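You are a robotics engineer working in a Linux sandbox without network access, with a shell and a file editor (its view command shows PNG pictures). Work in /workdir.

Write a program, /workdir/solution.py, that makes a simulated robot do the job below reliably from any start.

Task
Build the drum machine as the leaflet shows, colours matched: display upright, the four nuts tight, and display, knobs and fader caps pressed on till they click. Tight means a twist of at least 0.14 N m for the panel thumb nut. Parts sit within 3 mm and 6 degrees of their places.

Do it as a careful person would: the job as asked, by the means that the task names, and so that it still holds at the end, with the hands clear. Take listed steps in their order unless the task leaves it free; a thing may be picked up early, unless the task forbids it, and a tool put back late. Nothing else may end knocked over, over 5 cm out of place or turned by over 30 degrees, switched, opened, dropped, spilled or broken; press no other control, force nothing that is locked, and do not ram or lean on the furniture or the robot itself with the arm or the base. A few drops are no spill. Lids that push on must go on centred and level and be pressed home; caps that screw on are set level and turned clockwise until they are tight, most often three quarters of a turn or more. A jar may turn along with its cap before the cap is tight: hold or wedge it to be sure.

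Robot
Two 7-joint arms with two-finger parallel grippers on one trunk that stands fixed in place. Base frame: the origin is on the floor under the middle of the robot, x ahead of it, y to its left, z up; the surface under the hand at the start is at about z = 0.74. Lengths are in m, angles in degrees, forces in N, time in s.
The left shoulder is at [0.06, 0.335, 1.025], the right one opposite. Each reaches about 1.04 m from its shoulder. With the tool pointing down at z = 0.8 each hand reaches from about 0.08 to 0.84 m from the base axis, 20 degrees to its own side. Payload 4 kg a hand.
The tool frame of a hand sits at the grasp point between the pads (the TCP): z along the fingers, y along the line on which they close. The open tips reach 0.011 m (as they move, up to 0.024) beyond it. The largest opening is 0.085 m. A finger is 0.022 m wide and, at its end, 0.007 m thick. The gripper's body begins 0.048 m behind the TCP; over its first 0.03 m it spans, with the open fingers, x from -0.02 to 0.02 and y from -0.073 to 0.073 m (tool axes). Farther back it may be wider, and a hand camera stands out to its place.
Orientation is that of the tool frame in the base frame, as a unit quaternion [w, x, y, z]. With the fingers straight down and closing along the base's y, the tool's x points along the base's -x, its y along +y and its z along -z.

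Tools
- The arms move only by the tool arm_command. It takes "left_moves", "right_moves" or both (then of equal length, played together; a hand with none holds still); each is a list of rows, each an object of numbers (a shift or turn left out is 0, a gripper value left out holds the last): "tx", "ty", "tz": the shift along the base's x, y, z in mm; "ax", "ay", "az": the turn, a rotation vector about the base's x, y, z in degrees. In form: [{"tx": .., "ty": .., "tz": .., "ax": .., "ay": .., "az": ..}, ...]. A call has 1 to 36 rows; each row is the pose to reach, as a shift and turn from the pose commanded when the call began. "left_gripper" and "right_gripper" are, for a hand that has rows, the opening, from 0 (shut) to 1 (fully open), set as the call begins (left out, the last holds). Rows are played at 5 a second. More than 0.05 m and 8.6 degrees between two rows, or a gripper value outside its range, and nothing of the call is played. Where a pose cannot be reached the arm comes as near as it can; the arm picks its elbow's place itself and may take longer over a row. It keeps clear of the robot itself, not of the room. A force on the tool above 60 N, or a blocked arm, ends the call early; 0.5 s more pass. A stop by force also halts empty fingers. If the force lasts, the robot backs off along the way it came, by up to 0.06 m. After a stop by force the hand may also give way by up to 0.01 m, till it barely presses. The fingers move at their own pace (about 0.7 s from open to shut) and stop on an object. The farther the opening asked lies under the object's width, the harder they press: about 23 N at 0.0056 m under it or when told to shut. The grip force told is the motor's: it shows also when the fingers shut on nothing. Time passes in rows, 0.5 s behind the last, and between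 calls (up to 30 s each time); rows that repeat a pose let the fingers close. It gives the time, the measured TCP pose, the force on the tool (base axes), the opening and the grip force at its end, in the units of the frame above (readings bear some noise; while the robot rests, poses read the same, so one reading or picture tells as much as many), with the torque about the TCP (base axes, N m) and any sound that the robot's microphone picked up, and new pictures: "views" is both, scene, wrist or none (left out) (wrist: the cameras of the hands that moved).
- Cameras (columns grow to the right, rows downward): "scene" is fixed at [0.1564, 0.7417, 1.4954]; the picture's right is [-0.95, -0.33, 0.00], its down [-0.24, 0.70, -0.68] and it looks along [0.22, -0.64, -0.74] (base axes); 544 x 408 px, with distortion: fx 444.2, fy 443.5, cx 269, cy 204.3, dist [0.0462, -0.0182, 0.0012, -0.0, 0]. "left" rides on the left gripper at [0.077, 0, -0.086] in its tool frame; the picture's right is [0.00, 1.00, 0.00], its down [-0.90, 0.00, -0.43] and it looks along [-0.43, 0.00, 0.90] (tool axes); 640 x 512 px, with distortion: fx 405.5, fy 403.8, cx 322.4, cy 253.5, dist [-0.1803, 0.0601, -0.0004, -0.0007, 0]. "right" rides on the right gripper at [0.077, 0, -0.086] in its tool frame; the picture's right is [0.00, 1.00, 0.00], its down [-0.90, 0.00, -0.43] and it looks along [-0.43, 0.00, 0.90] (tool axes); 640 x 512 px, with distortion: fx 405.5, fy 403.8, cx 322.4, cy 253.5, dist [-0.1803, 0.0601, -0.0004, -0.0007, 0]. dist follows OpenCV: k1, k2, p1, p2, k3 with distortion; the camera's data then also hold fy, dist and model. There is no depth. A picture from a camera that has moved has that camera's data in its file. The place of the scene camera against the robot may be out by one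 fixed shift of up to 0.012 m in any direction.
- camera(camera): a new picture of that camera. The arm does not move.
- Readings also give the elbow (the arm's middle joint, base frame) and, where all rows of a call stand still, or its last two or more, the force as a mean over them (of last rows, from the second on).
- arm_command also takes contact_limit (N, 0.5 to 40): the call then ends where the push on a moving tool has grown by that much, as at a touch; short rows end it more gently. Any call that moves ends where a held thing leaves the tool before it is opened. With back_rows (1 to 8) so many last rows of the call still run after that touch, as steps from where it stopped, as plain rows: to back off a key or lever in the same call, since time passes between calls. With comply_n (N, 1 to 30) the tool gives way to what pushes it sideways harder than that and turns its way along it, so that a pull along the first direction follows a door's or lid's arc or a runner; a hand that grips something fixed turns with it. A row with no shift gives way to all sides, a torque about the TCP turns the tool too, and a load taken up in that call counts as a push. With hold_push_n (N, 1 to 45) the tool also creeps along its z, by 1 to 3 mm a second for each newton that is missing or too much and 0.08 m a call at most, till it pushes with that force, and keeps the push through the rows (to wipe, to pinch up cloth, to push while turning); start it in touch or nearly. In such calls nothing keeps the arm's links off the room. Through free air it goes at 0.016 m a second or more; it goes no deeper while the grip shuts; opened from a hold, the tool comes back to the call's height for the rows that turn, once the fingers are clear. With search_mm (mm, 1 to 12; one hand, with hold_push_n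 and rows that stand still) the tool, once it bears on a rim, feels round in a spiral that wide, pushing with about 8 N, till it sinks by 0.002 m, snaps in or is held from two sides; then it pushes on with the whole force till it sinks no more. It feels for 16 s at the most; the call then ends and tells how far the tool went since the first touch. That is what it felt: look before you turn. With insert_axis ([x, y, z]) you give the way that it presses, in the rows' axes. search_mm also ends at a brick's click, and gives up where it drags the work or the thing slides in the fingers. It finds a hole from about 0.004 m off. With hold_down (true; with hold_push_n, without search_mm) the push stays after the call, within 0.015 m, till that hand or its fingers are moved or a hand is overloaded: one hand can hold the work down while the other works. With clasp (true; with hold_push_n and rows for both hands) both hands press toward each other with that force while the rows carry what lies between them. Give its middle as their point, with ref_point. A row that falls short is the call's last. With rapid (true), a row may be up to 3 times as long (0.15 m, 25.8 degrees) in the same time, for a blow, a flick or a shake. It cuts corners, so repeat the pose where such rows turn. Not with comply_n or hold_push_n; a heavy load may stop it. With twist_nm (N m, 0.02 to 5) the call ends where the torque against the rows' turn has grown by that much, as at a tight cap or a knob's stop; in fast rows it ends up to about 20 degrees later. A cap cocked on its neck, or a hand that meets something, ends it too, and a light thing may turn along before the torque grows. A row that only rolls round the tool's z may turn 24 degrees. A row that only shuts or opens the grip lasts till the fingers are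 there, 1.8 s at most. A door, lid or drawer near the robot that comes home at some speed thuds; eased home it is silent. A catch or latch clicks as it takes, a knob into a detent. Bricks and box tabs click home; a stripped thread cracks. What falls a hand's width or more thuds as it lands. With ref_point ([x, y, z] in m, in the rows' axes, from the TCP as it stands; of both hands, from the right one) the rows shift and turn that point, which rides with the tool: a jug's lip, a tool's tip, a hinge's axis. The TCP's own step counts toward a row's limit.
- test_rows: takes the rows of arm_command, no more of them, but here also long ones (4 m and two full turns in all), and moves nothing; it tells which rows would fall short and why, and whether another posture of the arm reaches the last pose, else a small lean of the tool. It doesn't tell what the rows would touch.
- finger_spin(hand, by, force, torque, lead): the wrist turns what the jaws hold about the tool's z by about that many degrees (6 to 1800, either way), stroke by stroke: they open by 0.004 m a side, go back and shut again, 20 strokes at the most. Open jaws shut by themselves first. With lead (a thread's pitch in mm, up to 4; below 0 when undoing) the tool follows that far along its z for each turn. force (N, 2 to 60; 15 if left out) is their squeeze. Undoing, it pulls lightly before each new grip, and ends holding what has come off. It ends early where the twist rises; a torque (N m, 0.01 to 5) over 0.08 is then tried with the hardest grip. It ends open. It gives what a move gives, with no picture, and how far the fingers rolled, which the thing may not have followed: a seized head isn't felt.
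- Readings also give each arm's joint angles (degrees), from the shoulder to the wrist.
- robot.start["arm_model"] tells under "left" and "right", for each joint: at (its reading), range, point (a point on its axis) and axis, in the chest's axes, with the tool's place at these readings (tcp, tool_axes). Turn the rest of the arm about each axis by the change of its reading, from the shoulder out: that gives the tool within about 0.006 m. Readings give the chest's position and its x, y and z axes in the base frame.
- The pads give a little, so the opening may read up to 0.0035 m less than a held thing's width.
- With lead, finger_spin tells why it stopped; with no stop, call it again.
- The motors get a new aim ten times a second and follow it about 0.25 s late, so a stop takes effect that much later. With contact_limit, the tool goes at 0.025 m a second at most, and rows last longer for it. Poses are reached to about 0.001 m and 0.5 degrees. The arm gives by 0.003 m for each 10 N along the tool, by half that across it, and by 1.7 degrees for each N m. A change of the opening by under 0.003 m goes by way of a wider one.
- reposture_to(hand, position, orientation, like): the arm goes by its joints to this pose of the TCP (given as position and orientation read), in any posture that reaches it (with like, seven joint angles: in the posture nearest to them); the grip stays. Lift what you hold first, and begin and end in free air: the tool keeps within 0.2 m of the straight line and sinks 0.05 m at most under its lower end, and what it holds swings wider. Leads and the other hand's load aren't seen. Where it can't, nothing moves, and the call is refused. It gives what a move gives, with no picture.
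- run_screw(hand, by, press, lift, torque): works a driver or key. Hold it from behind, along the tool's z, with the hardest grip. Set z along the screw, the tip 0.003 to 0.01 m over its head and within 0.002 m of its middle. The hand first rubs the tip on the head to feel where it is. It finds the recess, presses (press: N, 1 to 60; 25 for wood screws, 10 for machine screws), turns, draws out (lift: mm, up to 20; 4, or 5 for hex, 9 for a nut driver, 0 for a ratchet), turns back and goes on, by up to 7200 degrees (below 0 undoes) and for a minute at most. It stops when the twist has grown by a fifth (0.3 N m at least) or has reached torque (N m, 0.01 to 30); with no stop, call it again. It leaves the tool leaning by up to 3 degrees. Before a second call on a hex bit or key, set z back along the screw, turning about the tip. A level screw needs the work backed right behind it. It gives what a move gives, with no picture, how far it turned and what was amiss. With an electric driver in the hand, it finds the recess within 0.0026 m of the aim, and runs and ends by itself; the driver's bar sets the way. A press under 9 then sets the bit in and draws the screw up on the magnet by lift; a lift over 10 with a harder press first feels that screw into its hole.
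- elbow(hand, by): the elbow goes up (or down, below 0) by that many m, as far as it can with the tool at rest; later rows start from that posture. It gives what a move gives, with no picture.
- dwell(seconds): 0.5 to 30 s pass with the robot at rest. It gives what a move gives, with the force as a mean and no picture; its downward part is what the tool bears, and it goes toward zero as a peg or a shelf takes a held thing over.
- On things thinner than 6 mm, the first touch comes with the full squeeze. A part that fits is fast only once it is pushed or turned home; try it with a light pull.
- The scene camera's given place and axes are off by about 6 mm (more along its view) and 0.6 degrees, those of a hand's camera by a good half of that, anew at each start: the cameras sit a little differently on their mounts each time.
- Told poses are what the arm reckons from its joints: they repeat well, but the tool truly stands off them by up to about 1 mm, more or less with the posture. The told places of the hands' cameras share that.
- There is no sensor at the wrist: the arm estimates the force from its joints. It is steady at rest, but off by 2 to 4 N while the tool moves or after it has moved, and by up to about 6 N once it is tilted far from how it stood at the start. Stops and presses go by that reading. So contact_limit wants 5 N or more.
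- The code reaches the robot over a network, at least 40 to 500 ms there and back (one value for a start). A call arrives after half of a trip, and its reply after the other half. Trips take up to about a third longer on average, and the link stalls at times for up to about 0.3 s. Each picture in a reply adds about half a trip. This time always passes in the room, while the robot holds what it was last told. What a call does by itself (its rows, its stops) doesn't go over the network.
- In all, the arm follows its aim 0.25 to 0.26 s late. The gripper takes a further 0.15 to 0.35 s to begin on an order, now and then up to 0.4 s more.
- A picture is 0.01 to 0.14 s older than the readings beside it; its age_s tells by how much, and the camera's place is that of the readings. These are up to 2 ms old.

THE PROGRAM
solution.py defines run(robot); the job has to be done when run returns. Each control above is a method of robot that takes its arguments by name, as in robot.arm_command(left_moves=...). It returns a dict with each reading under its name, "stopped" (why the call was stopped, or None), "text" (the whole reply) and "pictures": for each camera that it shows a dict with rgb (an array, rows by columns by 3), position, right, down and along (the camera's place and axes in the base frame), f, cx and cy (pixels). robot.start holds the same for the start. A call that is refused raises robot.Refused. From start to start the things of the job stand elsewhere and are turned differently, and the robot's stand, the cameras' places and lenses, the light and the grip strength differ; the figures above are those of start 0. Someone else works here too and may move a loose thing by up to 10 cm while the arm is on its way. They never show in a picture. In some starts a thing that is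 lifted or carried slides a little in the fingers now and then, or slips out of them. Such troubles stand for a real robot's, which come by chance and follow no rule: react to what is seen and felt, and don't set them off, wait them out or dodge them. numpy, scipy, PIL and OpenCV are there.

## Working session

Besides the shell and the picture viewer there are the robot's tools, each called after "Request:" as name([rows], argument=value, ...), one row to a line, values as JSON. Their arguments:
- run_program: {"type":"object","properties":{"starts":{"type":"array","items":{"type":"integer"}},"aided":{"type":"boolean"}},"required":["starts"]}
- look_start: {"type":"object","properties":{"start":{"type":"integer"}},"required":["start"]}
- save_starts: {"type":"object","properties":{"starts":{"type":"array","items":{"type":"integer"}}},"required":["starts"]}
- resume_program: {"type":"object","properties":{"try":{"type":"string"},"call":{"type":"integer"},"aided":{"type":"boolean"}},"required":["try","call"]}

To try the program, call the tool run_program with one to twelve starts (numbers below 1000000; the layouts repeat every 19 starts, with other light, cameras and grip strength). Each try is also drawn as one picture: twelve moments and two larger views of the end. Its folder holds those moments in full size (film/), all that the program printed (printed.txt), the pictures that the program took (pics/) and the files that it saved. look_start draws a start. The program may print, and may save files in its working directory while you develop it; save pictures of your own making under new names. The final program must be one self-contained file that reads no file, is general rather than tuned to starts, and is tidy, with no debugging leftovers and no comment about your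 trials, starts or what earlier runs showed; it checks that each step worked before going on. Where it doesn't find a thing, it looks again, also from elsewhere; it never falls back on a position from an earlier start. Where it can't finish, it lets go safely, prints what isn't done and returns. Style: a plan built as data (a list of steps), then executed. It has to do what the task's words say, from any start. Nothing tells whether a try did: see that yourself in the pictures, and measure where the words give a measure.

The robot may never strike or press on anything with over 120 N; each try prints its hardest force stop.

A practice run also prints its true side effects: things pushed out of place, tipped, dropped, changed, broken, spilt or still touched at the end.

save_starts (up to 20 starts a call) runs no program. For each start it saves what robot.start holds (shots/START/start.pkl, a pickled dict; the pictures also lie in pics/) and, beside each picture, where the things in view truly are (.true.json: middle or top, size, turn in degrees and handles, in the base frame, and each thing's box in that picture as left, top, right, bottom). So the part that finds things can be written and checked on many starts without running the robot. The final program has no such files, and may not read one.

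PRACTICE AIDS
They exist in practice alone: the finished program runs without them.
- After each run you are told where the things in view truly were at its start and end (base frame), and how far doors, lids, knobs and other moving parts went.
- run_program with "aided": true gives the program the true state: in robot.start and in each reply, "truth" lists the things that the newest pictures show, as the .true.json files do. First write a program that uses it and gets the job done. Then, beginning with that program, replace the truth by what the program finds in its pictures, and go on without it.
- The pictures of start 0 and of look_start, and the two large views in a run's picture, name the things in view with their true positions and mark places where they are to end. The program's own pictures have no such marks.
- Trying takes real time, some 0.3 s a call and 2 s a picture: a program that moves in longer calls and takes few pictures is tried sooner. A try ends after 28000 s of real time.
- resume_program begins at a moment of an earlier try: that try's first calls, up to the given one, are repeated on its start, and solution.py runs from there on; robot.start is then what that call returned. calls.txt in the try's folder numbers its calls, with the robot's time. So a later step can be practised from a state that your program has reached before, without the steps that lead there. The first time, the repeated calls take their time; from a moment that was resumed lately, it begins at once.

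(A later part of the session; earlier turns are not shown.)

```bash
cd /workdir; grep -n "" "view/log_4 v.txt" | awk -F'[][ ]+' '1' | sed -n 1,5p; grep -n -E "^\[? *(3[89][0-9]|4[0-5][0-9])" "view/log_4 v.txt" | cut -c1-220 | head -40; cat dev/trace.py | head -70
```

```text
1:[0 #0] STEP survey the bench
2:[47 #11] STEP calibrate the right camera
3:[71 #16]     hunt s0.86 [-4.6, 4.1, 0.4] hd0.0 t0.0
4:[71 #16]     hunt s0.92 [-0.0, -0.0, -0.3] hd-0.0 t0.7
5:[71 #16]     hunt s0.83 [-1.9, 4.6, 0.4] hd-0.1 t0.0
114:[382 #123] STEP fit the panel
115:[382 #123]   plan  panel [547, -242, 777] t0: right seat cost0.9 w0.016/0.024 lean0
116:[399 #127]     measure>deck s0.76 [-0.2, 0.0, -0.1] hd-0.1 t0.0
117:[405 #128]     confirm>deck s0.89 [0.0, -0.0, 0.0] hd-0.0 t0.0
118:[410 #130]     grasped w0.0155
119:[415 #132]     in hand [0.0, -0.0, 0.2] hd0.0 t0.0
120:[416 #133]     in hand [0.0, -0.0, 0.2] hd0.0 t0.0
121:[418 #134]     lowered True [-0.0, 0.0, 10.7] hd-0.0 t0.0 F[0, 0, 0]
122:[431 #139]     measure>deck s0.94 [-0.0, 0.0, 0.2] hd-0.0 t0.0
123:[431 #139]     measure>deck s0.87 [0.0, -0.0, -0.1] hd0.0 t0.0
124:[431 #139] STEP fit the rear left nut
125:[446 #142]     seen 2v at [657, 96, 749]: 2.03 e0.78 yellow nut [657, 94, 750] t90 | 1.46 e0.28 yellow nut [657, 95, 750] t94
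126:[446 #142]   plan yellow nut [657, 94, 750] t90: left stage [400.0, 14.0, 749.6] hd150.0 t0.0 cost1.2 w0.019/0.028 lean37
127:[453 #143]     confirm s0.88 [0.0, -0.0, 0.0] hd-0.0 t0.2
128:[458 #145]     grasped w0.019508035922130136


# ---- dev tracing
import pickle as _pickle, sys as _sys, time as _time, traceback as _tb
_now=[0.0,0]; _log=[None]
def note(*a): print(f'[{_now[0]:.0f} #{_now[1]}]',*a,file=_log[0],flush=True)
def ps(T): return f"{np.round(T[:3,3]*1000,1).tolist()} hd{heading(T):.1f} t{tilt(T):.1f}"
class Recorder:
    def __init__(s,robot,path='replies.pkl'):
        s._r,s.start,s.Refused=robot,robot.start,robot.Refused; s.f=open(path,'wb') if path else None
        if s.f: _pickle.dump(robot.start,s.f)
    def __getattr__(s,name):
        def call(**k):
            _now[1]+=1
            try: r=getattr(s._r,name)(**k)
            except s.Refused as e:
                note('REFUSED',name,str(e)[:200]); s.f and _pickle.dump(str(e),s.f); raise
            _now[0]=r['time']
            if s.f: _pickle.dump(dict(r,pictures={c:dict(p,rgb=None) for c,p in r['pictures'].items()}),s.f); s.f.flush()
            h=k.get('hand') or ('left' if 'left_moves' in k else 'right')
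            extra=[l.replace(' (left hand)','').replace(' (right hand)','').replace('the force on the tool changed by as much as was asked','touch').split('; the comm')[0][:110] for l in r['text'].split('\n') if l and not l.startswith(('left','right','chest','time','picture'))]
            opts={a:b for a,b in k.items() if a in('contact_limit','hold_push_n','search_mm','twist_nm')}
            if extra or name!='arm_command' or 'hold_push_n' in k or 'twist_nm' in k: note('   ',name[:9],h,opts or '',np.round(np.array(r[h+'_position'])*1e3,1).tolist(),'F',r[h+'_contact_force'],'w',r[h+'_grip_width'],*(['Tz',r.get(h+'_ft_torque',[0]*3)[2],'j7',round(r[h+'_joint angles'][6])] if 'twist_nm' in k else []),extra)
            return r
        return call
_track=track
def track(views,shape,pose,*a,**k):
    out=_track(views,shape,pose,*a,**k); who=_sys._getframe(1).f_code.co_name
    if who=='<listcomp>': who=_sys._getframe(2).f_code.co_name
    if who=='follow': who=_sys._getframe(2).f_code.co_name+'>deck'
    if who not in('judge','grip_seen','find_large','find_table','tune_camera'): note('   ',who,f's{out[1]:.2f}',ps(inverse(pose)@out[0]))
    return out
def _wrap(cls,name,say):
    f=getattr(cls,name)
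    def g(*a,**k):
        r=f(*a,**k); t=say(r,*a); t and note(t); return r
    setattr(cls,name,g)
def _th(t): return 'none' if t is None else f"{COLOUR_NAMES.get(t.colour,'')} {t.kind.name if t.kind else 'patch'} {np.round(t.place*1e3).astype(int).tolist()} t{tilt(t.pose):.0f}"
_wrap(Sighting,'verdicts',lambda r,s:f"    seen {len(s.views)}v at {np.round(s.place*1e3).astype(int).tolist()}: "+' | '.join(f'{m:.2f} e{e:.2f} {_th(t)}' for m,e,t in r[:2]))
_wrap(Planner,'next_move',lambda m,s,*a:f"  plan {_th(s.thing)}: "+('none' if m is None else f"{m.arm.name} {'seat' if m.seating else 'stage '+ps(m.goal)} cost{m.cost:.1f} w{m.grip.width:.3f}/{m.take.opening:.3f} lean{lean_of(s.thing.pose@m.grip.pose):.0f}"))
_wrap(Hands,'grasp',lambda r,s,m:f"    grasped w{m.arm.width}")
_wrap(Hands,'press',lambda r,s,*a:f'    pressed {r*1e3:.1f}')
_wrap(Hands,'grip_seen',lambda r,s,v:f'    in hand {ps(s.held.grip.pose@inverse(r))}')
_wrap(Builder,'looks_seated',lambda r,*a:'' if r else '    does not look seated')
_wrap(Planner,'removal',lambda m,s:f'  removal {_th(s.thing)}: '+(ps(m.goal) if m else 'none'))
_wrap(Builder,'lower',lambda r,s,seat,m,spin:f"    lowered {r} {ps(inverse(seat.pose(s.bench)@spin)@m.arm.pose@inverse(m.grip.pose))} F{m.arm.force.tolist()}")
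_wrap(Rig,'lettering',lambda r,*a:f'  lettering {r}')
_wrap(Rig,'take_stock',lambda r,s:f"  case {ps(s.bench.large[CASE].pose)} stock {len(s.bench.parts)}: "+' '.join(f"{COLOUR_NAMES.get(p.colour,'k')[0]}{p.breadth*1e3:.0f}@{p.place[0]*1e3:.0f},{p.place[1]*1e3:.0f}" for p in s.bench.parts if not p.fitted))
_wrap(Rig,'tune_camera',lambda r,s,h:f"  cam {np.round(twist_of(s.arms[HANDS.index(h)].mount_error)*[1e3,1e3,1e3,57.3,57.3,57.3],1).tolist()}")
_perform,_run,_init=perform,run,Setback.__init__
def _setback(s,*a): _init(s,*a); note('!! SETBACK',*a)
Setback.__init__=_setback
def perform(b,step):
    note('STEP',step.title)
    ok=_perform(b,step)
    if not ok: note('FAILED STEP',step.title); print('FAILED STEP',step.title)
    return ok or any(w in step.title for w in ('pad','nut','knob','cap','display'))
def run(robot,path='replies.pkl',log='log.txt'):
    _log[0]=open(log,'w') if log else _sys.stdout
    try: _run(Recorder(robot,path))
    finally: note('END cpu',round(_time.process_time())); print('time',_now[0])
```

Request:
run_program(starts=[92,93,94,95,96,97,98,99,100,101,102,103])

```text
start 92: the program ran to its end; ended at 1616 s after 557 calls; force stops 0; side effects: none; picture: runs/032_start92/film.png
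truly, at the start (base frame, m): drum machine case middle [0.541, -0.006, 0.769], turned -90.0 degrees; drum circuit board middle [0.563, 0.284, 0.776], turned -90.0 degrees; red drum pad middle [0.421, 0.038, 0.759], turned -103.0 degrees; orange drum pad middle [0.34, 0.339, 0.759], turned 154.0 degrees; yellow drum pad middle [0.318, 0.027, 0.757], turned -147.0 degrees; red drum pad middle [0.426, 0.208, 0.759], turned 137.0 degrees; orange drum pad middle [0.364, 0.472, 0.75], turned -66.0 degrees; yellow drum pad middle [0.433, 0.368, 0.759], turned -20.0 degrees; drum machine panel middle [0.556, -0.296, 0.777], turned -90.0 degrees; tempo display middle [0.289, 0.248, 0.749], turned 136.0 degrees; panel thumb nut middle [0.653, -0.106, 0.755], turned -38.0 degrees; panel thumb nut middle [0.332, -0.275, 0.755], turned -104.0 degrees; panel thumb nut middle [0.453, 0.157, 0.755], turned -8.0 degrees; panel thumb nut middle [0.425, 0.101, 0.755], turned -151.0 degrees; red encoder knob middle [0.292, -0.242, 0.749], turned -35.0 degrees; yellow encoder knob middle [0.43, -0.331, 0.758], turned 27.0 degrees
truly, at the end (base frame, m): drum machine case middle [0.537, 0.008, 0.769], turned -92.0 degrees; drum circuit board middle [0.538, 0.008, 0.776], turned -92.0 degrees; red drum pad middle [0.535, 0.08, 0.774], turned -93.0 degrees; orange drum pad middle [0.489, 0.039, 0.774], turned 88.0 degrees; yellow drum pad middle [0.487, -0.005, 0.774], turned 177.0 degrees; red drum pad middle [0.491, 0.082, 0.774], turned 178.0 degrees; orange drum pad middle [0.533, 0.037, 0.774], turned -92.0 degrees; yellow drum pad middle [0.532, -0.007, 0.774], turned -93.0 degrees; drum machine panel middle [0.537, 0.008, 0.791], turned -93.0 degrees; tempo display middle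 [0.581, -0.063, 0.772], turned -92.0 degrees; panel thumb nut middle [0.46, -0.101, 0.784], turned -60.0 degrees; panel thumb nut middle [0.47, 0.123, 0.785], turned -31.0 degrees; panel thumb nut middle [0.604, -0.107, 0.784], turned -58.0 degrees; panel thumb nut middle [0.614, 0.116, 0.784], turned -174.0 degrees; red encoder knob middle [0.587, 0.08, 0.788], turned 6.0 degrees; yellow encoder knob middle [0.586, 0.046, 0.788], turned 57.0 degrees
fit the front right nut: the panel is not where it was
fit the blue knob: the knob has slid in the fingers
The drum machine is built.

start 93: the program ran to its end; ended at 1634 s after 496 calls; force stops 0; side effects: none; picture: runs/032_start93/film.png
truly, at the start (base frame, m): drum machine case middle [0.53, 0.09, 0.769], turned -90.0 degrees; drum circuit board middle [0.55, 0.38, 0.776], turned -90.0 degrees; red drum pad middle [0.349, 0.489, 0.759], turned 147.0 degrees; orange drum pad middle [0.413, 0.447, 0.759], turned 105.0 degrees; yellow drum pad middle [0.402, 0.138, 0.759], turned -138.0 degrees; red drum pad middle [0.331, 0.392, 0.759], turned -75.0 degrees; orange drum pad middle [0.289, 0.459, 0.75], turned 124.0 degrees; yellow drum pad middle [0.302, 0.138, 0.756], turned -51.0 degrees; drum machine panel middle [0.547, -0.2, 0.777], turned -90.0 degrees; tempo display middle [0.411, 0.521, 0.756], turned 107.0 degrees; panel thumb nut middle [0.299, 0.242, 0.746], turned -37.0 degrees; panel thumb nut middle [0.369, -0.174, 0.755], turned 46.0 degrees; panel thumb nut middle [0.357, -0.04, 0.755], turned -51.0 degrees; panel thumb nut middle [0.303, 0.194, 0.749], turned -153.0 degrees; red encoder knob middle [0.285, -0.042, 0.749], turned -50.0 degrees; yellow encoder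 knob middle [0.333, 0.05, 0.758], turned 43.0 degrees
truly, at the end (base frame, m): drum machine case middle [0.531, 0.088, 0.769], turned -90.0 degrees; drum circuit board middle [0.531, 0.088, 0.776], turned -90.0 degrees; red drum pad middle [0.526, 0.16, 0.774], turned 89.0 degrees; orange drum pad middle [0.526, 0.116, 0.774], turned 89.0 degrees; yellow drum pad middle [0.525, 0.072, 0.774], turned 179.0 degrees; red drum pad middle [0.482, 0.16, 0.774], turned -91.0 degrees; orange drum pad middle [0.482, 0.116, 0.774], turned 89.0 degrees; yellow drum pad middle [0.481, 0.072, 0.774], turned -90.0 degrees; drum machine panel middle [0.531, 0.088, 0.791], turned -90.0 degrees; tempo display middle [0.577, 0.019, 0.772], turned -90.0 degrees; panel thumb nut middle [0.603, 0.2, 0.784], turned -43.0 degrees; panel thumb nut middle [0.458, -0.023, 0.784], turned 34.0 degrees; panel thumb nut middle [0.459, 0.201, 0.784], turned -48.0 degrees; panel thumb nut middle [0.602, -0.024, 0.784], turned 83.0 degrees; red encoder knob middle [0.577, 0.162, 0.788], turned -16.0 degrees; yellow encoder knob middle [0.577, 0.128, 0.788], turned 83.0 degrees
The drum machine is built.

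start 94: the program ran to its end; ended at 1691 s after 478 calls; force stops 0; side effects: none; picture: runs/032_start94/film.png
truly, at the start (base frame, m): drum machine case middle [0.633, 0.038, 0.769], turned -90.0 degrees; drum circuit board middle [0.654, 0.328, 0.776], turned -90.0 degrees; red drum pad middle [0.504, 0.435, 0.759], turned -117.0 degrees; orange drum pad middle [0.464, 0.215, 0.759], turned -67.0 degrees; yellow drum pad middle [0.41, -0.021, 0.757], turned 146.0 degrees; red drum pad middle [0.441, 0.161, 0.759], turned 179.0 degrees; orange drum pad middle [0.441, 0.471, 0.757], turned 178.0 degrees; yellow drum pad middle [0.403, 0.297, 0.755], turned 10.0 degrees; drum machine panel middle [0.649, -0.252, 0.777], turned -90.0 degrees; tempo display middle [0.419, 0.098, 0.758], turned -61.0 degrees; panel thumb nut middle [0.513, 0.082, 0.755], turned -173.0 degrees; panel thumb nut middle [0.379, -0.09, 0.746], turned -142.0 degrees; panel thumb nut middle [0.525, 0.291, 0.755], turned 50.0 degrees; panel thumb nut middle [0.465, -0.27, 0.755], turned -129.0 degrees; red encoder knob middle [0.521, -0.331, 0.758], turned 30.0 degrees; yellow encoder knob middle [0.462, -0.098, 0.758], turned 114.0 degrees
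truly, at the end (base frame, m): drum machine case middle [0.633, 0.038, 0.769], turned -90.0 degrees; drum circuit board middle [0.634, 0.038, 0.776], turned -90.0 degrees; red drum pad middle [0.628, 0.111, 0.774], turned -180.0 degrees; orange drum pad middle [0.628, 0.066, 0.774], turned -90.0 degrees; yellow drum pad middle [0.628, 0.022, 0.774], turned -90.0 degrees; red drum pad middle [0.584, 0.11, 0.774], turned -180.0 degrees; orange drum pad middle [0.583, 0.066, 0.774], turned 180.0 degrees; yellow drum pad middle [0.584, 0.022, 0.774], turned 0.0 degrees; drum machine panel middle [0.633, 0.038, 0.791], turned -90.0 degrees; tempo display middle [0.68, -0.031, 0.772], turned -90.0 degrees; panel thumb nut middle [0.561, 0.15, 0.784], turned 158.0 degrees; panel thumb nut middle [0.705, 0.15, 0.784], turned -122.0 degrees; panel thumb nut middle [0.705, -0.074, 0.784], turned -29.0 degrees; panel thumb nut middle [0.561, -0.074, 0.784], turned -95.0 degrees; red encoder knob middle [0.68, 0.112, 0.788], turned 88.0 degrees; yellow encoder knob middle [0.68, 0.078, 0.788], turned 149.0 degrees
fit the panel: what the hand held has slipped out
The drum machine is built.

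start 95: the program ran to its end; ended at 1643 s after 489 calls; force stops 0; side effects: none; picture: runs/032_start95/film.png
truly, at the start (base frame, m): drum machine case middle [0.53, 0.04, 0.769], turned -90.0 degrees; drum circuit board middle [0.55, 0.33, 0.776], turned -90.0 degrees; red drum pad middle [0.305, 0.448, 0.757], turned 159.0 degrees; orange drum pad middle [0.427, 0.221, 0.759], turned -16.0 degrees; yellow drum pad middle [0.431, 0.428, 0.759], turned 123.0 degrees; red drum pad middle [0.396, 0.153, 0.759], turned -38.0 degrees; orange drum pad middle [0.358, 0.288, 0.759], turned 57.0 degrees; yellow drum pad middle [0.303, 0.034, 0.756], turned -179.0 degrees; drum machine panel middle [0.547, -0.25, 0.777], turned -90.0 degrees; tempo display middle [0.322, 0.084, 0.758], turned -174.0 degrees; panel thumb nut middle [0.41, 0.053, 0.755], turned -147.0 degrees; panel thumb nut middle [0.657, 0.084, 0.749], turned -89.0 degrees; panel thumb nut middle [0.416, -0.091, 0.755], turned -123.0 degrees; panel thumb nut middle [0.281, -0.159, 0.746], turned 68.0 degrees; red encoder knob middle [0.343, -0.055, 0.758], turned 15.0 degrees; yellow encoder knob middle [0.395, -0.158, 0.758], turned 6.0 degrees
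truly, at the end (base frame, m): drum machine case middle [0.53, 0.04, 0.769], turned -90.0 degrees; drum circuit board middle [0.531, 0.04, 0.776], turned -90.0 degrees; red drum pad middle [0.481, 0.112, 0.774], turned -180.0 degrees; yellow drum pad middle [0.525, 0.024, 0.774], turned 90.0 degrees; red drum pad middle [0.524, 0.112, 0.774], turned 0.0 degrees; orange drum pad middle [0.481, 0.068, 0.774], turned 0.0 degrees; yellow drum pad middle [0.481, 0.024, 0.774], turned -90.0 degrees; drum machine panel middle [0.53, 0.04, 0.791], turned -90.0 degrees; tempo display middle [0.577, -0.028, 0.772], turned -90.0 degrees; panel thumb nut middle [0.458, 0.152, 0.784], turned -154.0 degrees; panel thumb nut middle [0.603, -0.071, 0.784], turned 148.0 degrees; panel thumb nut middle [0.459, -0.072, 0.784], turned 68.0 degrees; green encoder knob middle [0.577, 0.047, 0.788], turned 35.0 degrees; blue encoder knob middle [0.577, 0.013, 0.788], turned 46.0 degrees; fader cap middle [0.491, -0.007, 0.786], turned 90.0 degrees; fader cap middle [0.503, -0.049, 0.786], turned 90.0 degrees
The drum machine is built.

start 96: the program ran to its end; ended at 1611 s after 502 calls; force stops 0; side effects: none; picture: runs/032_start96/film.png
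truly, at the start (base frame, m): drum machine case middle [0.48, -0.06, 0.769], turned -90.0 degrees; drum circuit board middle [0.5, 0.23, 0.776], turned -90.0 degrees; orange drum pad middle [0.354, 0.024, 0.759], turned 155.0 degrees; yellow drum pad middle [0.276, -0.072, 0.759], turned 139.0 degrees; red drum pad middle [0.24, -0.009, 0.75], turned 74.0 degrees; orange drum pad middle [0.307, 0.205, 0.759], turned 157.0 degrees; yellow drum pad middle [0.255, 0.042, 0.756], turned -159.0 degrees; drum machine panel middle [0.497, -0.35, 0.777], turned -90.0 degrees; tempo display middle [0.245, 0.097, 0.751], turned 91.0 degrees; panel thumb nut middle [0.377, 0.15, 0.755], turned -21.0 degrees; panel thumb nut middle [0.339, -0.116, 0.755], turned -42.0 degrees; panel thumb nut middle [0.255, 0.188, 0.748], turned 16.0 degrees; panel thumb nut middle [0.608, -0.081, 0.749], turned 93.0 degrees; red encoder knob middle [0.229, -0.247, 0.749], turned -49.0 degrees; yellow encoder knob middle [0.378, -0.471, 0.758], turned -174.0 degrees; green encoder knob middle [0.359, -0.266, 0.758], turned 139.0 degrees
truly, at the end (base frame, m): drum machine case middle [0.48, -0.06, 0.769], turned -90.0 degrees; drum circuit board middle [0.481, -0.06, 0.776], turned -90.0 degrees; red drum pad middle [0.431, 0.012, 0.774], turned -1.0 degrees; orange drum pad middle [0.475, -0.032, 0.774], turned 180.0 degrees; yellow drum pad middle [0.431, -0.076, 0.774], turned 180.0 degrees; red drum pad middle [0.475, 0.012, 0.774], turned 90.0 degrees; orange drum pad middle [0.431, -0.032, 0.774], turned 89.0 degrees; yellow drum pad middle [0.475, -0.076, 0.774], turned -90.0 degrees; drum machine panel middle [0.48, -0.059, 0.791], turned -90.0 degrees; tempo display middle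 [0.527, -0.129, 0.772], turned -90.0 degrees; panel thumb nut middle [0.553, 0.052, 0.784], turned -83.0 degrees; panel thumb nut middle [0.409, 0.053, 0.784], turned -73.0 degrees; panel thumb nut middle [0.408, -0.171, 0.784], turned -66.0 degrees; panel thumb nut middle [0.552, -0.172, 0.784], turned -23.0 degrees; red encoder knob middle [0.527, 0.014, 0.788], turned 2.0 degrees; yellow encoder knob middle [0.527, -0.02, 0.788], turned -118.0 degrees
The drum machine is built.

start 97: the program ran to its end; ended at 1373 s after 427 calls; force stops 0; side effects: none; picture: runs/032_start97/film.png
truly, at the start (base frame, m): drum machine case middle [0.595, 0.098, 0.769], turned -89.0 degrees; drum circuit board middle [0.611, 0.388, 0.776], turned -89.0 degrees; red drum pad middle [0.493, 0.313, 0.759], turned 89.0 degrees; orange drum pad middle [0.455, 0.364, 0.759], turned -102.0 degrees; yellow drum pad middle [0.457, 0.527, 0.758], turned 116.0 degrees; red drum pad middle [0.42, 0.254, 0.759], turned -166.0 degrees; orange drum pad middle [0.389, 0.373, 0.759], turned 95.0 degrees; yellow drum pad middle [0.341, 0.475, 0.75], turned -160.0 degrees; drum machine panel middle [0.615, -0.192, 0.777], turned -89.0 degrees; tempo display middle [0.341, 0.069, 0.749], turned 167.0 degrees; panel thumb nut middle [0.365, 0.329, 0.749], turned 87.0 degrees; panel thumb nut middle [0.326, -0.163, 0.746], turned 177.0 degrees; panel thumb nut middle [0.353, 0.027, 0.746], turned 3.0 degrees; panel thumb nut middle [0.34, 0.184, 0.746], turned -12.0 degrees; red encoder knob middle [0.463, 0.107, 0.758], turned 44.0 degrees; yellow encoder knob middle [0.486, -0.218, 0.758], turned -88.0 degrees
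truly, at the end (base frame, m): drum machine case middle [0.595, 0.098, 0.769], turned -89.0 degrees; drum circuit board middle [0.596, 0.098, 0.776], turned -89.0 degrees; red drum pad middle [0.589, 0.17, 0.774], turned 91.0 degrees; orange drum pad middle [0.59, 0.126, 0.774], turned -89.0 degrees; yellow drum pad middle [0.59, 0.082, 0.774], turned 0.0 degrees; red drum pad middle [0.545, 0.169, 0.774], turned -179.0 degrees; orange drum pad middle [0.546, 0.125, 0.774], turned 91.0 degrees; yellow drum pad middle [0.546, 0.081, 0.774], turned 91.0 degrees; drum machine panel middle [0.596, 0.098, 0.791], turned -89.0 degrees; tempo display middle [0.643, 0.03, 0.773], turned -90.0 degrees; panel thumb nut middle [0.525, -0.015, 0.784], turned 12.0 degrees; panel thumb nut middle [0.521, 0.209, 0.784], turned -177.0 degrees; panel thumb nut middle [0.669, -0.013, 0.784], turned -66.0 degrees; panel thumb nut middle [0.665, 0.211, 0.784], turned -8.0 degrees; red encoder knob middle [0.641, 0.173, 0.788], turned 50.0 degrees; yellow encoder knob middle [0.641, 0.139, 0.788], turned -80.0 degrees
The drum machine is built.

start 98: the program ran to its end; ended at 1510 s after 432 calls; force stops 0; side effects: none; picture: runs/032_start98/film.png
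truly, at the start (base frame, m): drum machine case middle [0.62, 0.004, 0.769], turned -95.0 degrees; drum circuit board middle [0.6, 0.28, 0.776], turned -90.0 degrees; red drum pad middle [0.419, 0.4, 0.759], turned -143.0 degrees; orange drum pad middle [0.345, 0.221, 0.755], turned 16.0 degrees; yellow drum pad middle [0.416, 0.128, 0.759], turned -7.0 degrees; red drum pad middle [0.395, -0.05, 0.759], turned -9.0 degrees; orange drum pad middle [0.437, 0.345, 0.759], turned -27.0 degrees; yellow drum pad middle [0.381, 0.299, 0.759], turned 5.0 degrees; drum machine panel middle [0.597, -0.3, 0.777], turned -90.0 degrees; tempo display middle [0.341, 0.108, 0.751], turned -79.0 degrees; panel thumb nut middle [0.343, 0.167, 0.746], turned 70.0 degrees; panel thumb nut middle [0.33, -0.084, 0.746], turned 32.0 degrees; panel thumb nut middle [0.339, 0.067, 0.746], turned 157.0 degrees; panel thumb nut middle [0.456, -0.055, 0.755], turned -75.0 degrees; red encoder knob middle [0.493, -0.146, 0.758], turned -170.0 degrees; yellow encoder knob middle [0.474, 0.048, 0.758], turned 116.0 degrees
truly, at the end (base frame, m): drum machine case middle [0.62, 0.004, 0.769], turned -95.0 degrees; drum circuit board middle [0.62, 0.004, 0.776], turned -95.0 degrees; red drum pad middle [0.578, 0.081, 0.774], turned 175.0 degrees; orange drum pad middle [0.574, 0.037, 0.774], turned -6.0 degrees; yellow drum pad middle [0.613, -0.011, 0.774], turned -6.0 degrees; red drum pad middle [0.621, 0.077, 0.774], turned -5.0 degrees; orange drum pad middle [0.617, 0.033, 0.774], turned -95.0 degrees; yellow drum pad middle [0.569, -0.007, 0.774], turned -6.0 degrees; drum machine panel middle [0.62, 0.004, 0.791], turned -96.0 degrees; tempo display middle [0.66, -0.069, 0.772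], turned -96.0 degrees; panel thumb nut middle [0.702, 0.109, 0.784], turned 61.0 degrees; panel thumb nut middle [0.538, -0.1, 0.784], turned 24.0 degrees; panel thumb nut middle [0.559, 0.123, 0.784], turned -127.0 degrees; panel thumb nut middle [0.681, -0.114, 0.784], turned -147.0 degrees; red encoder knob middle [0.673, 0.074, 0.788], turned -153.0 degrees; yellow encoder knob middle [0.67, 0.04, 0.788], turned 138.0 degrees
The drum machine is built.

start 99: the program ran to its end; ended at 1374 s after 413 calls; force stops 0; side effects: none; picture: runs/032_start99/film.png
truly, at the start (base frame, m): drum machine case middle [0.53, 0.14, 0.769], turned -90.0 degrees; drum circuit board middle [0.55, 0.43, 0.776], turned -90.0 degrees; red drum pad middle [0.305, 0.497, 0.757], turned 75.0 degrees; orange drum pad middle [0.418, 0.424, 0.759], turned -165.0 degrees; yellow drum pad middle [0.285, 0.207, 0.75], turned 100.0 degrees; red drum pad middle [0.41, 0.348, 0.759], turned 31.0 degrees; orange drum pad middle [0.387, 0.54, 0.759], turned -172.0 degrees; yellow drum pad middle [0.318, 0.094, 0.759], turned 139.0 degrees; drum machine panel middle [0.547, -0.15, 0.777], turned -90.0 degrees; tempo display middle [0.287, 0.155, 0.749], turned 98.0 degrees; panel thumb nut middle [0.361, 0.28, 0.755], turned 140.0 degrees; panel thumb nut middle [0.28, 0.355, 0.746], turned 53.0 degrees; panel thumb nut middle [0.323, -0.195, 0.755], turned 44.0 degrees; panel thumb nut middle [0.416, 0.006, 0.755], turned -118.0 degrees; red encoder knob middle [0.335, 0.003, 0.758], turned -65.0 degrees; yellow encoder knob middle [0.345, -0.068, 0.758], turned -26.0 degrees
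truly, at the end (base frame, m): drum machine case middle [0.529, 0.139, 0.769], turned -90.0 degrees; drum circuit board middle [0.528, 0.139, 0.776], turned -90.0 degrees; red drum pad middle [0.478, 0.211, 0.774], turned 0.0 degrees; orange drum pad middle [0.522, 0.167, 0.774], turned 90.0 degrees; yellow drum pad middle [0.478, 0.123, 0.774], turned 90.0 degrees; red drum pad middle [0.523, 0.211, 0.774], turned 0.0 degrees; orange drum pad middle [0.479, 0.167, 0.774], turned 90.0 degrees; yellow drum pad middle [0.523, 0.122, 0.774], turned 90.0 degrees; drum machine panel middle [0.529, 0.139, 0.791], turned -90.0 degrees; tempo display middle [0.574, 0.069, 0.772], turned -91.0 degrees; panel thumb nut middle [0.601, 0.251, 0.784], turned 118.0 degrees; panel thumb nut middle [0.457, 0.251, 0.784], turned 54.0 degrees; panel thumb nut middle [0.456, 0.027, 0.784], turned 62.0 degrees; panel thumb nut middle [0.6, 0.027, 0.784], turned -121.0 degrees; red encoder knob middle [0.575, 0.212, 0.788], turned -23.0 degrees; yellow encoder knob middle [0.575, 0.178, 0.788], turned 7.0 degrees
The drum machine is built.

start 100: the program ran to its end; ended at 1644 s after 480 calls; force stops 0; side effects: none; picture: runs/032_start100/film.png
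truly, at the start (base frame, m): drum machine case middle [0.53, 0.09, 0.769], turned -90.0 degrees; drum circuit board middle [0.55, 0.38, 0.776], turned -90.0 degrees; red drum pad middle [0.423, 0.426, 0.759], turned -172.0 degrees; orange drum pad middle [0.374, 0.351, 0.759], turned 18.0 degrees; yellow drum pad middle [0.366, 0.257, 0.759], turned -78.0 degrees; red drum pad middle [0.417, 0.492, 0.759], turned -52.0 degrees; orange drum pad middle [0.291, 0.459, 0.75], turned -172.0 degrees; yellow drum pad middle [0.305, 0.352, 0.756], turned -85.0 degrees; drum machine panel middle [0.547, -0.2, 0.777], turned -90.0 degrees; tempo display middle [0.298, 0.147, 0.753], turned -175.0 degrees; panel thumb nut middle [0.376, 0.303, 0.755], turned 127.0 degrees; panel thumb nut middle [0.358, 0.171, 0.755], turned -108.0 degrees; panel thumb nut middle [0.288, 0.27, 0.746], turned -148.0 degrees; panel thumb nut middle [0.42, 0.13, 0.755], turned 85.0 degrees; red encoder knob middle [0.34, -0.227, 0.758], turned -121.0 degrees; yellow encoder knob middle [0.303, -0.031, 0.749], turned 117.0 degrees
truly, at the end (base frame, m): drum machine case middle [0.531, 0.091, 0.769], turned -90.0 degrees; drum circuit board middle [0.531, 0.092, 0.776], turned -90.0 degrees; red drum pad middle [0.481, 0.164, 0.774], turned 180.0 degrees; orange drum pad middle [0.526, 0.12, 0.774], turned 0.0 degrees; yellow drum pad middle [0.525, 0.075, 0.774], turned -90.0 degrees; red drum pad middle [0.526, 0.163, 0.774], turned -90.0 degrees; orange drum pad middle [0.482, 0.119, 0.774], turned 90.0 degrees; yellow drum pad middle [0.481, 0.076, 0.774], turned -180.0 degrees; drum machine panel middle [0.531, 0.092, 0.791], turned -90.0 degrees; tempo display middle [0.577, 0.022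, 0.772], turned -90.0 degrees; panel thumb nut middle [0.458, -0.021, 0.784], turned 52.0 degrees; panel thumb nut middle [0.602, -0.022, 0.784], turned -146.0 degrees; panel thumb nut middle [0.459, 0.203, 0.784], turned 174.0 degrees; panel thumb nut middle [0.603, 0.202, 0.784], turned 72.0 degrees; red encoder knob middle [0.577, 0.165, 0.788], turned -91.0 degrees; yellow encoder knob middle [0.577, 0.131, 0.788], turned 147.0 degrees
The drum machine is built.

start 101: the program ran to its end; ended at 1888 s after 524 calls; force stops 0; side effects: none; picture: runs/032_start101/film.png
truly, at the start (base frame, m): drum machine case middle [0.48, -0.01, 0.769], turned -90.0 degrees; drum circuit board middle [0.5, 0.28, 0.776], turned -90.0 degrees; red drum pad middle [0.281, 0.136, 0.759], turned -74.0 degrees; orange drum pad middle [0.234, 0.273, 0.75], turned -94.0 degrees; yellow drum pad middle [0.302, 0.4, 0.759], turned 173.0 degrees; red drum pad middle [0.31, 0.197, 0.759], turned -87.0 degrees; orange drum pad middle [0.25, 0.404, 0.755], turned -82.0 degrees; yellow drum pad middle [0.258, 0.02, 0.757], turned -56.0 degrees; drum machine panel middle [0.497, -0.3, 0.777], turned -90.0 degrees; tempo display middle [0.366, 0.194, 0.758], turned -150.0 degrees; panel thumb nut middle [0.252, 0.332, 0.749], turned 89.0 degrees; panel thumb nut middle [0.22, -0.327, 0.746], turned 36.0 degrees; panel thumb nut middle [0.37, -0.054, 0.755], turned -94.0 degrees; panel thumb nut middle [0.245, -0.07, 0.746], turned 142.0 degrees; red encoder knob middle [0.268, -0.212, 0.758], turned 145.0 degrees; yellow encoder knob middle [0.311, -0.27, 0.758], turned 57.0 degrees
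truly, at the end (base frame, m): drum machine case middle [0.479, -0.009, 0.769], turned -90.0 degrees; drum circuit board middle [0.479, -0.01, 0.776], turned -90.0 degrees; red drum pad middle [0.429, 0.062, 0.774], turned -90.0 degrees; orange drum pad middle [0.429, 0.018, 0.774], turned -89.0 degrees; yellow drum pad middle [0.43, -0.026, 0.774], turned 90.0 degrees; red drum pad middle [0.473, 0.062, 0.774], turned -89.0 degrees; orange drum pad middle [0.473, 0.018, 0.774], turned -90.0 degrees; yellow drum pad middle [0.473, -0.026, 0.774], turned -180.0 degrees; drum machine panel middle [0.479, -0.009, 0.791], turned -90.0 degrees; tempo display middle [0.526, -0.079, 0.772], turned -90.0 degrees; panel thumb nut middle [0.552, -0.121, 0.784], turned 178.0 degrees; panel thumb nut middle [0.408, -0.122, 0.784], turned 16.0 degrees; panel thumb nut middle [0.407, 0.102, 0.784], turned -115.0 degrees; panel thumb nut middle [0.551, 0.103, 0.784], turned 84.0 degrees; red encoder knob middle [0.525, 0.064, 0.788], turned 175.0 degrees; yellow encoder knob middle [0.525, 0.03, 0.788], turned 141.0 degrees
fit the yellow knob: the knob has slid in the fingers
The drum machine is built.

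start 102: the program ran to its end; ended at 1607 s after 453 calls; force stops 0; side effects: none; picture: runs/032_start102/film.png
truly, at the start (base frame, m): drum machine case middle [0.53, 0.14, 0.769], turned -90.0 degrees; drum circuit board middle [0.55, 0.43, 0.776], turned -90.0 degrees; red drum pad middle [0.407, 0.273, 0.759], turned 156.0 degrees; orange drum pad middle [0.356, 0.517, 0.759], turned 177.0 degrees; yellow drum pad middle [0.297, 0.428, 0.755], turned 11.0 degrees; red drum pad middle [0.33, 0.081, 0.759], turned 6.0 degrees; orange drum pad middle [0.341, 0.199, 0.759], turned -157.0 degrees; yellow drum pad middle [0.435, 0.555, 0.759], turned 47.0 degrees; drum machine panel middle [0.547, -0.15, 0.777], turned -90.0 degrees; tempo display middle [0.299, -0.017, 0.753], turned 71.0 degrees; panel thumb nut middle [0.288, 0.188, 0.746], turned -106.0 degrees; panel thumb nut middle [0.389, 0.035, 0.755], turned 73.0 degrees; panel thumb nut middle [0.358, 0.343, 0.755], turned -41.0 degrees; panel thumb nut middle [0.283, -0.089, 0.746], turned 5.0 degrees; red encoder knob middle [0.411, -0.21, 0.758], turned 125.0 degrees; yellow encoder knob middle [0.327, -0.238, 0.758], turned -131.0 degrees
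truly, at the end (base frame, m): drum machine case middle [0.53, 0.141, 0.769], turned -90.0 degrees; drum circuit board middle [0.531, 0.142, 0.776], turned -90.0 degrees; red drum pad middle [0.524, 0.214, 0.774], turned -179.0 degrees; orange drum pad middle [0.481, 0.17, 0.774], turned 90.0 degrees; yellow drum pad middle [0.481, 0.125, 0.774], turned -90.0 degrees; red drum pad middle [0.48, 0.214, 0.774], turned 0.0 degrees; orange drum pad middle [0.524, 0.17, 0.774], turned -180.0 degrees; yellow drum pad middle [0.525, 0.125, 0.774], turned -90.0 degrees; drum machine panel middle [0.531, 0.142, 0.791], turned -90.0 degrees; tempo display middle [0.577, 0.073, 0.772], turned -90.0 degrees; panel thumb nut middle [0.603, 0.03, 0.784], turned -173.0 degrees; panel thumb nut middle [0.459, 0.029, 0.784], turned 45.0 degrees; panel thumb nut middle [0.602, 0.254, 0.784], turned -69.0 degrees; panel thumb nut middle [0.458, 0.253, 0.784], turned 15.0 degrees; red encoder knob middle [0.576, 0.216, 0.788], turned 159.0 degrees; yellow encoder knob middle [0.577, 0.182, 0.788], turned -79.0 degrees
fit the panel: what the hand held has slipped out
The drum machine is built.

start 103: the program ran to its end; ended at 1544 s after 472 calls; force stops 0; side effects: none; picture: runs/032_start103/film.png
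truly, at the start (base frame, m): drum machine case middle [0.591, 0.126, 0.769], turned 88.0 degrees; drum circuit board middle [0.6, 0.43, 0.776], turned -90.0 degrees; red drum pad middle [0.357, 0.317, 0.757], turned 101.0 degrees; orange drum pad middle [0.336, 0.466, 0.75], turned -173.0 degrees; yellow drum pad middle [0.359, 0.396, 0.758], turned -91.0 degrees; red drum pad middle [0.372, 0.239, 0.759], turned 141.0 degrees; orange drum pad middle [0.439, 0.524, 0.759], turned 110.0 degrees; yellow drum pad middle [0.388, 0.172, 0.759], turned -10.0 degrees; drum machine panel middle [0.597, -0.15, 0.777], turned -90.0 degrees; tempo display middle [0.452, 0.145, 0.758], turned 72.0 degrees; panel thumb nut middle [0.489, 0.422, 0.755], turned -32.0 degrees; panel thumb nut middle [0.407, 0.391, 0.755], turned 20.0 degrees; panel thumb nut middle [0.4, 0.087, 0.755], turned -149.0 degrees; panel thumb nut middle [0.334, -0.101, 0.746], turned -65.0 degrees; red encoder knob middle [0.439, 0.016, 0.758], turned 150.0 degrees; yellow encoder knob middle [0.403, -0.264, 0.758], turned 97.0 degrees
truly, at the end (base frame, m): drum machine case middle [0.591, 0.126, 0.769], turned 88.0 degrees; drum circuit board middle [0.591, 0.126, 0.776], turned 88.0 degrees; orange drum pad middle [0.64, 0.097, 0.774], turned 179.0 degrees; yellow drum pad middle [0.641, 0.141, 0.774], turned -92.0 degrees; red drum pad middle [0.595, 0.055, 0.774], turned 178.0 degrees; orange drum pad middle [0.596, 0.098, 0.774], turned -2.0 degrees; yellow drum pad middle [0.597, 0.142, 0.774], turned -2.0 degrees; drum machine panel middle [0.591, 0.126, 0.791], turned 89.0 degrees; tempo display middle [0.546, 0.197, 0.772], turned 88.0 degrees; panel thumb nut middle [0.522, 0.24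, 0.784], turned -91.0 degrees; panel thumb nut middle [0.666, 0.236, 0.784], turned -8.0 degrees; panel thumb nut middle [0.516, 0.017, 0.784], turned -95.0 degrees; red encoder knob middle [0.543, 0.054, 0.788], turned 172.0 degrees; yellow encoder knob middle [0.543, 0.088, 0.788], turned 138.0 degrees; green encoder knob middle [0.544, 0.122, 0.788], turned 162.0 degrees; blue encoder knob middle [0.545, 0.156, 0.788], turned 112.0 degrees
fit the blue knob: the knob has slid in the fingers
fit the middle fader cap: what the hand held has slipped out
The drum machine is built.
```

```bash
cd /workdir/dev; cat ends.py; python3 ends.py 032; ls ../runs/032_start92
```

```text
import sys,glob,os,cv2,numpy as np
ims=[]
for r in sorted(glob.glob(f'/workdir/runs/{sys.argv[1]}_*'),key=lambda r:int(r.split('start')[1])):
    fs=sorted(glob.glob(r+'/pics/*.png'),key=lambda f:int(os.path.basename(f).split('_')[0]))
    im=cv2.imread(fs[-1]); cv2.putText(im,r.split('_')[-1],(5,25),0,.8,(255,0,255),2); ims.append(im)
while len(ims)%3: ims.append(np.zeros_like(ims[0]))
cv2.imwrite('/workdir/view/a.png',np.vstack([np.hstack(ims[i:i+3]) for i in range(0,len(ims),3)]))
calls.txt
film
film.png
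pics
printed.txt
solution.py
```

View /workdir/view/a.png

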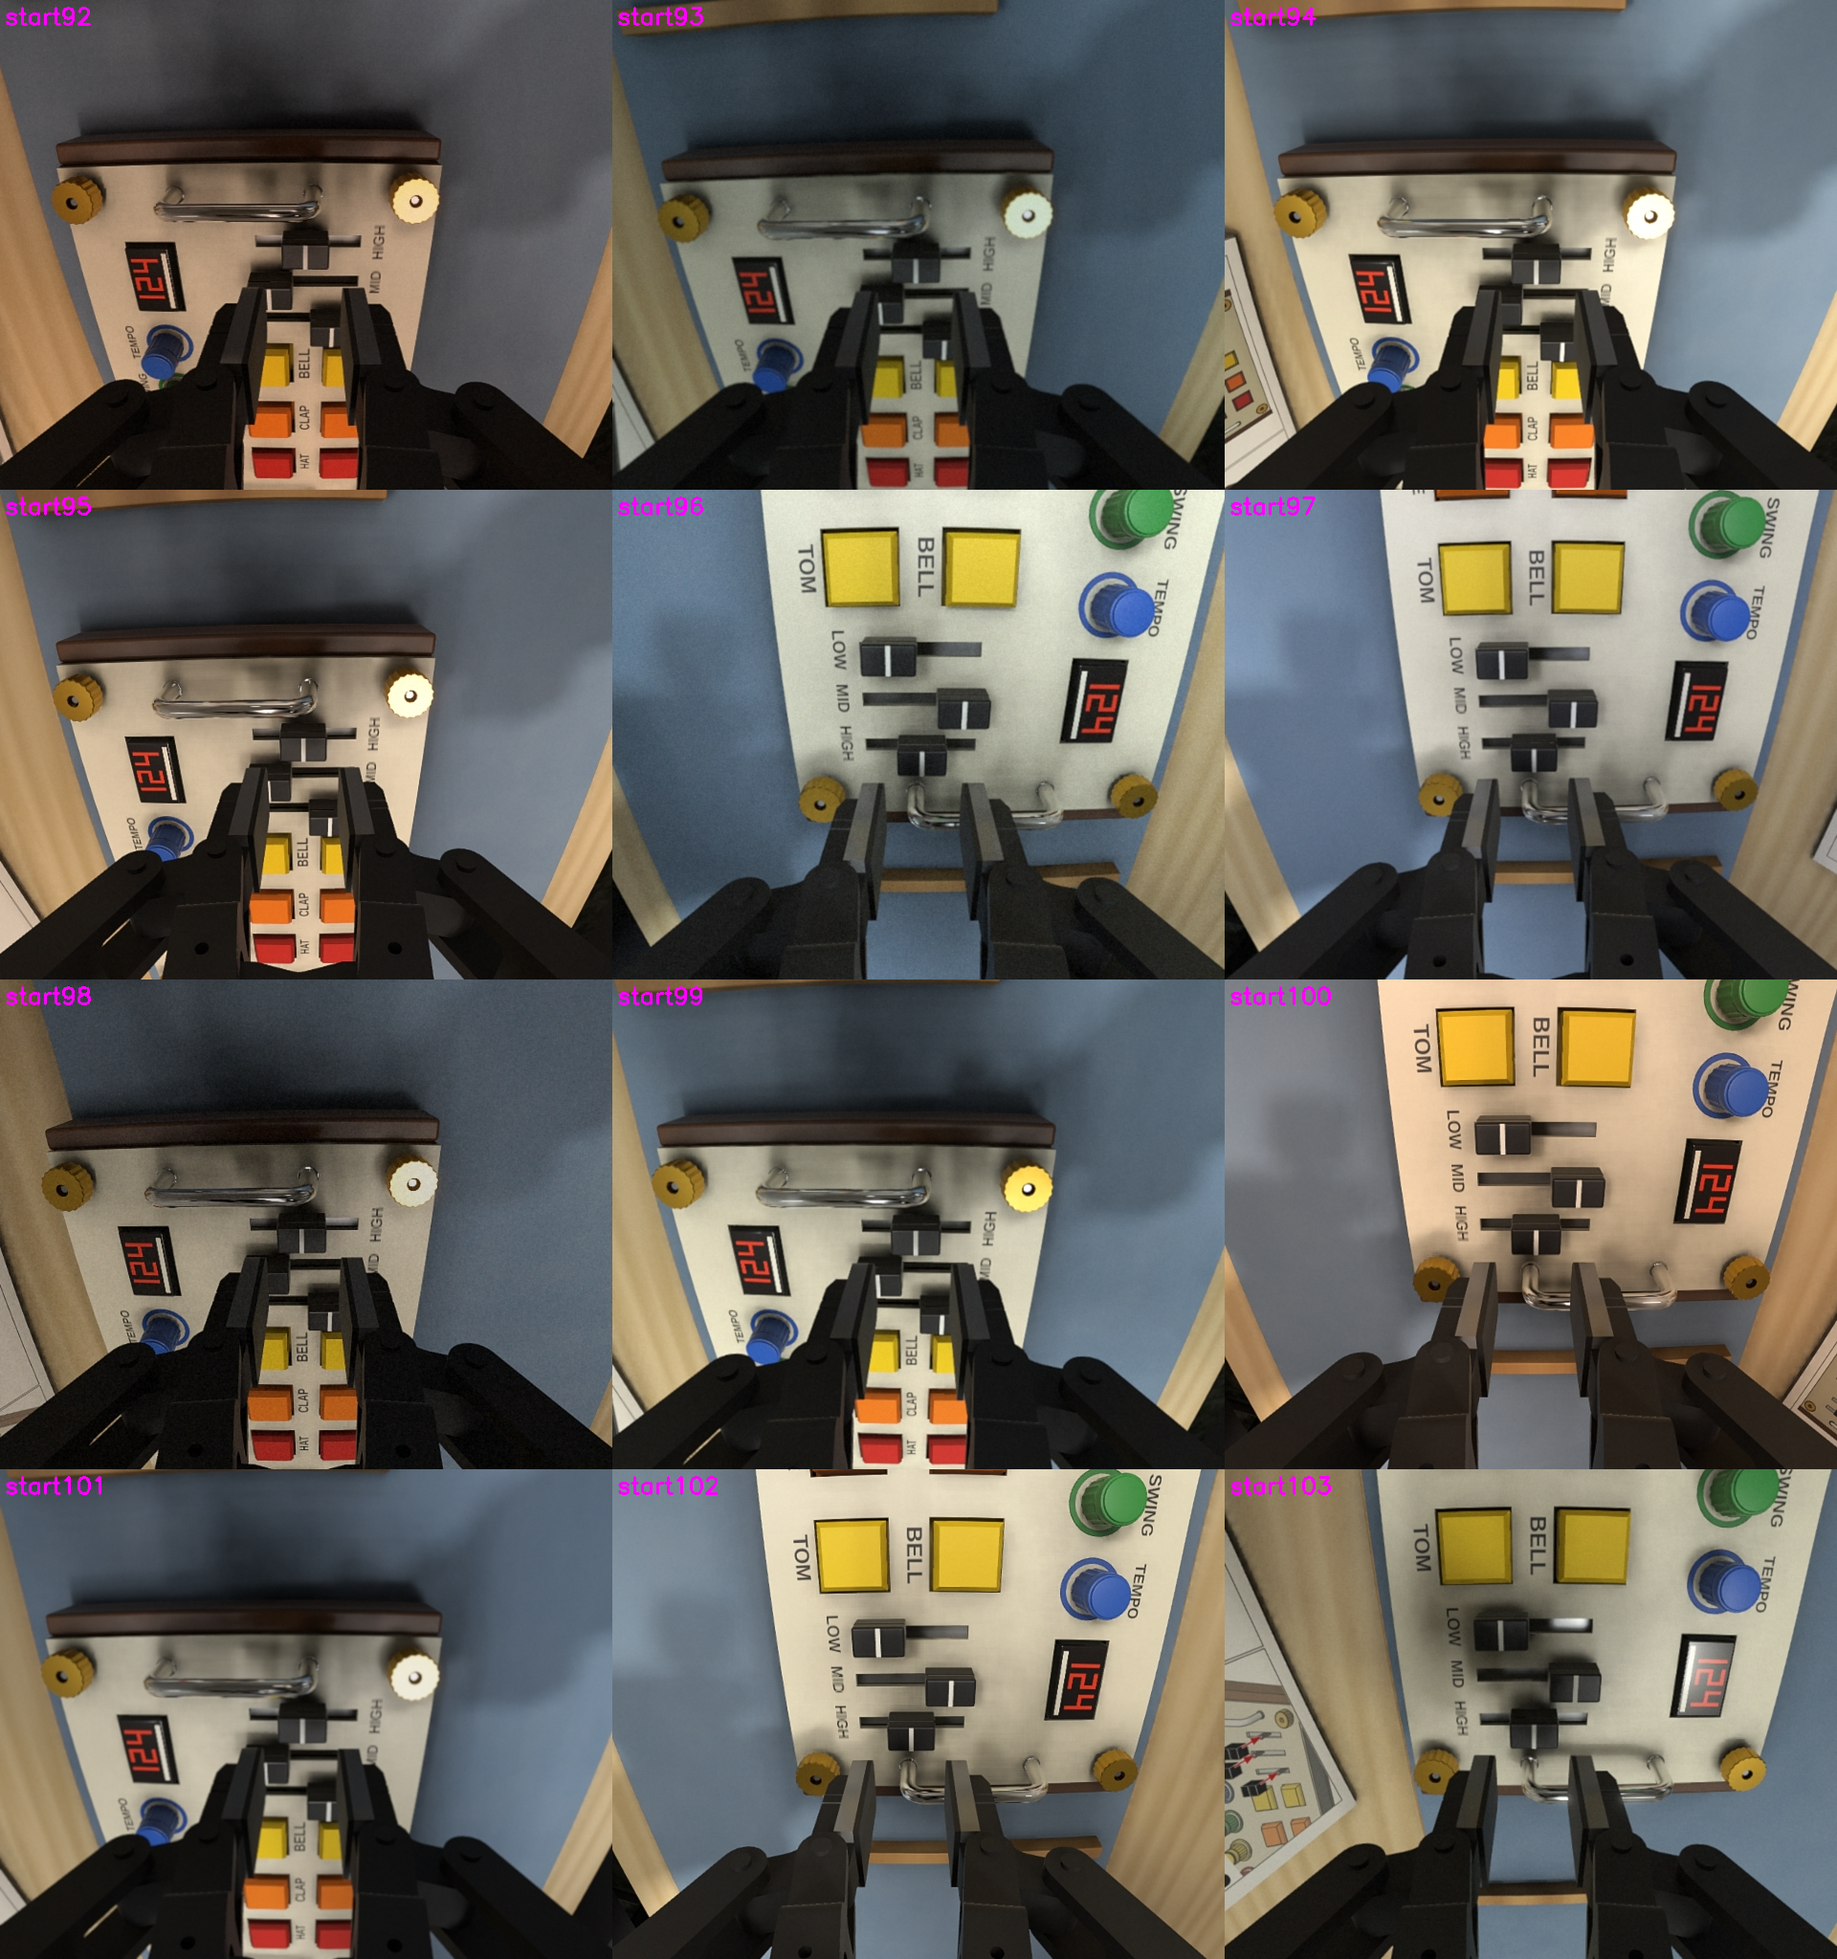

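```bash
cd /workdir/runs/032_start97; head -c 1500 calls.txt; echo; grep -c "" calls.txt; grep -i "finger_spin" calls.txt | cut -c1-400 | head; grep -i -c "snap\|click" calls.txt; ls film; python3 -c "
import cv2; print(cv2.imread('film.png').shape)"
```

```text
1 7.8 s arm_command
2 8.6 s arm_command
3 15.3 s arm_command
4 18.6 s arm_command
5 22.2 s arm_command
6 25.4 s arm_command
7 29.2 s arm_command
8 33.7 s arm_command
9 36.9 s arm_command
10 40.6 s arm_command
11 43.8 s arm_command
12 53.7 s arm_command
13 57.8 s arm_command
14 62.0 s arm_command
15 66.0 s arm_command
16 70.0 s arm_command
17 75.2 s arm_command
18 79.8 s arm_command
19 83.9 s arm_command
20 88.1 s arm_command
21 92.1 s arm_command
22 96.2 s arm_command
23 103.0 s arm_command
24 106.3 s arm_command
25 108.5 s arm_command
26 110.9 s arm_command
27 115.8 s arm_command
28 118.7 s arm_command
29 120.5 s arm_command
30 121.5 s arm_command
31 125.0 s arm_command
32 126.3 s arm_command
33 129.1 s arm_command
34 130.2 s arm_command
35 131.8 s arm_command
36 137.0 s arm_command
37 140.2 s arm_command
38 142.7 s arm_command
39 146.9 s arm_command
40 149.3 s arm_command
41 156.1 s arm_command
42 158.7 s arm_command
43 159.9 s arm_command
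44 160.9 s arm_command
45 163.8 s arm_command
46 166.5 s arm_command
47 167.9 s arm_command
48 169.5 s arm_command
49 173.8 s arm_command
50 177.8 s arm_command
51 183.7 s arm_command
52 186.5 s arm_command
53 187.6 s arm_command
54 188.6 s arm_command
55 192.2 s arm_command
56 194.9 s arm_command
57 196.2 s arm_command
58 197.8 s arm_command
59 203.1 s arm_command
60 207.2 s arm_command
61 215.1 s arm_command
62 217.9 s arm_command
63 219.1 s arm_command
64 220.0 s arm_command
65 225.4 s arm_command
66 228.1 s arm_command
67 229.9 s arm_
427
181 594.8 s finger_spin
233 750.3 s finger_spin
303 975.4 s finger_spin
349 1158.7 s finger_spin
0
00_0s.png
01_44s.png
02_92s.png
03_140s.png
04_198s.png
05_292s.png
06_466s.png
07_661s.png
08_876s.png
09_1027s.png
10_1222s.png
11_1373s.png
(1000, 1280, 3)
```

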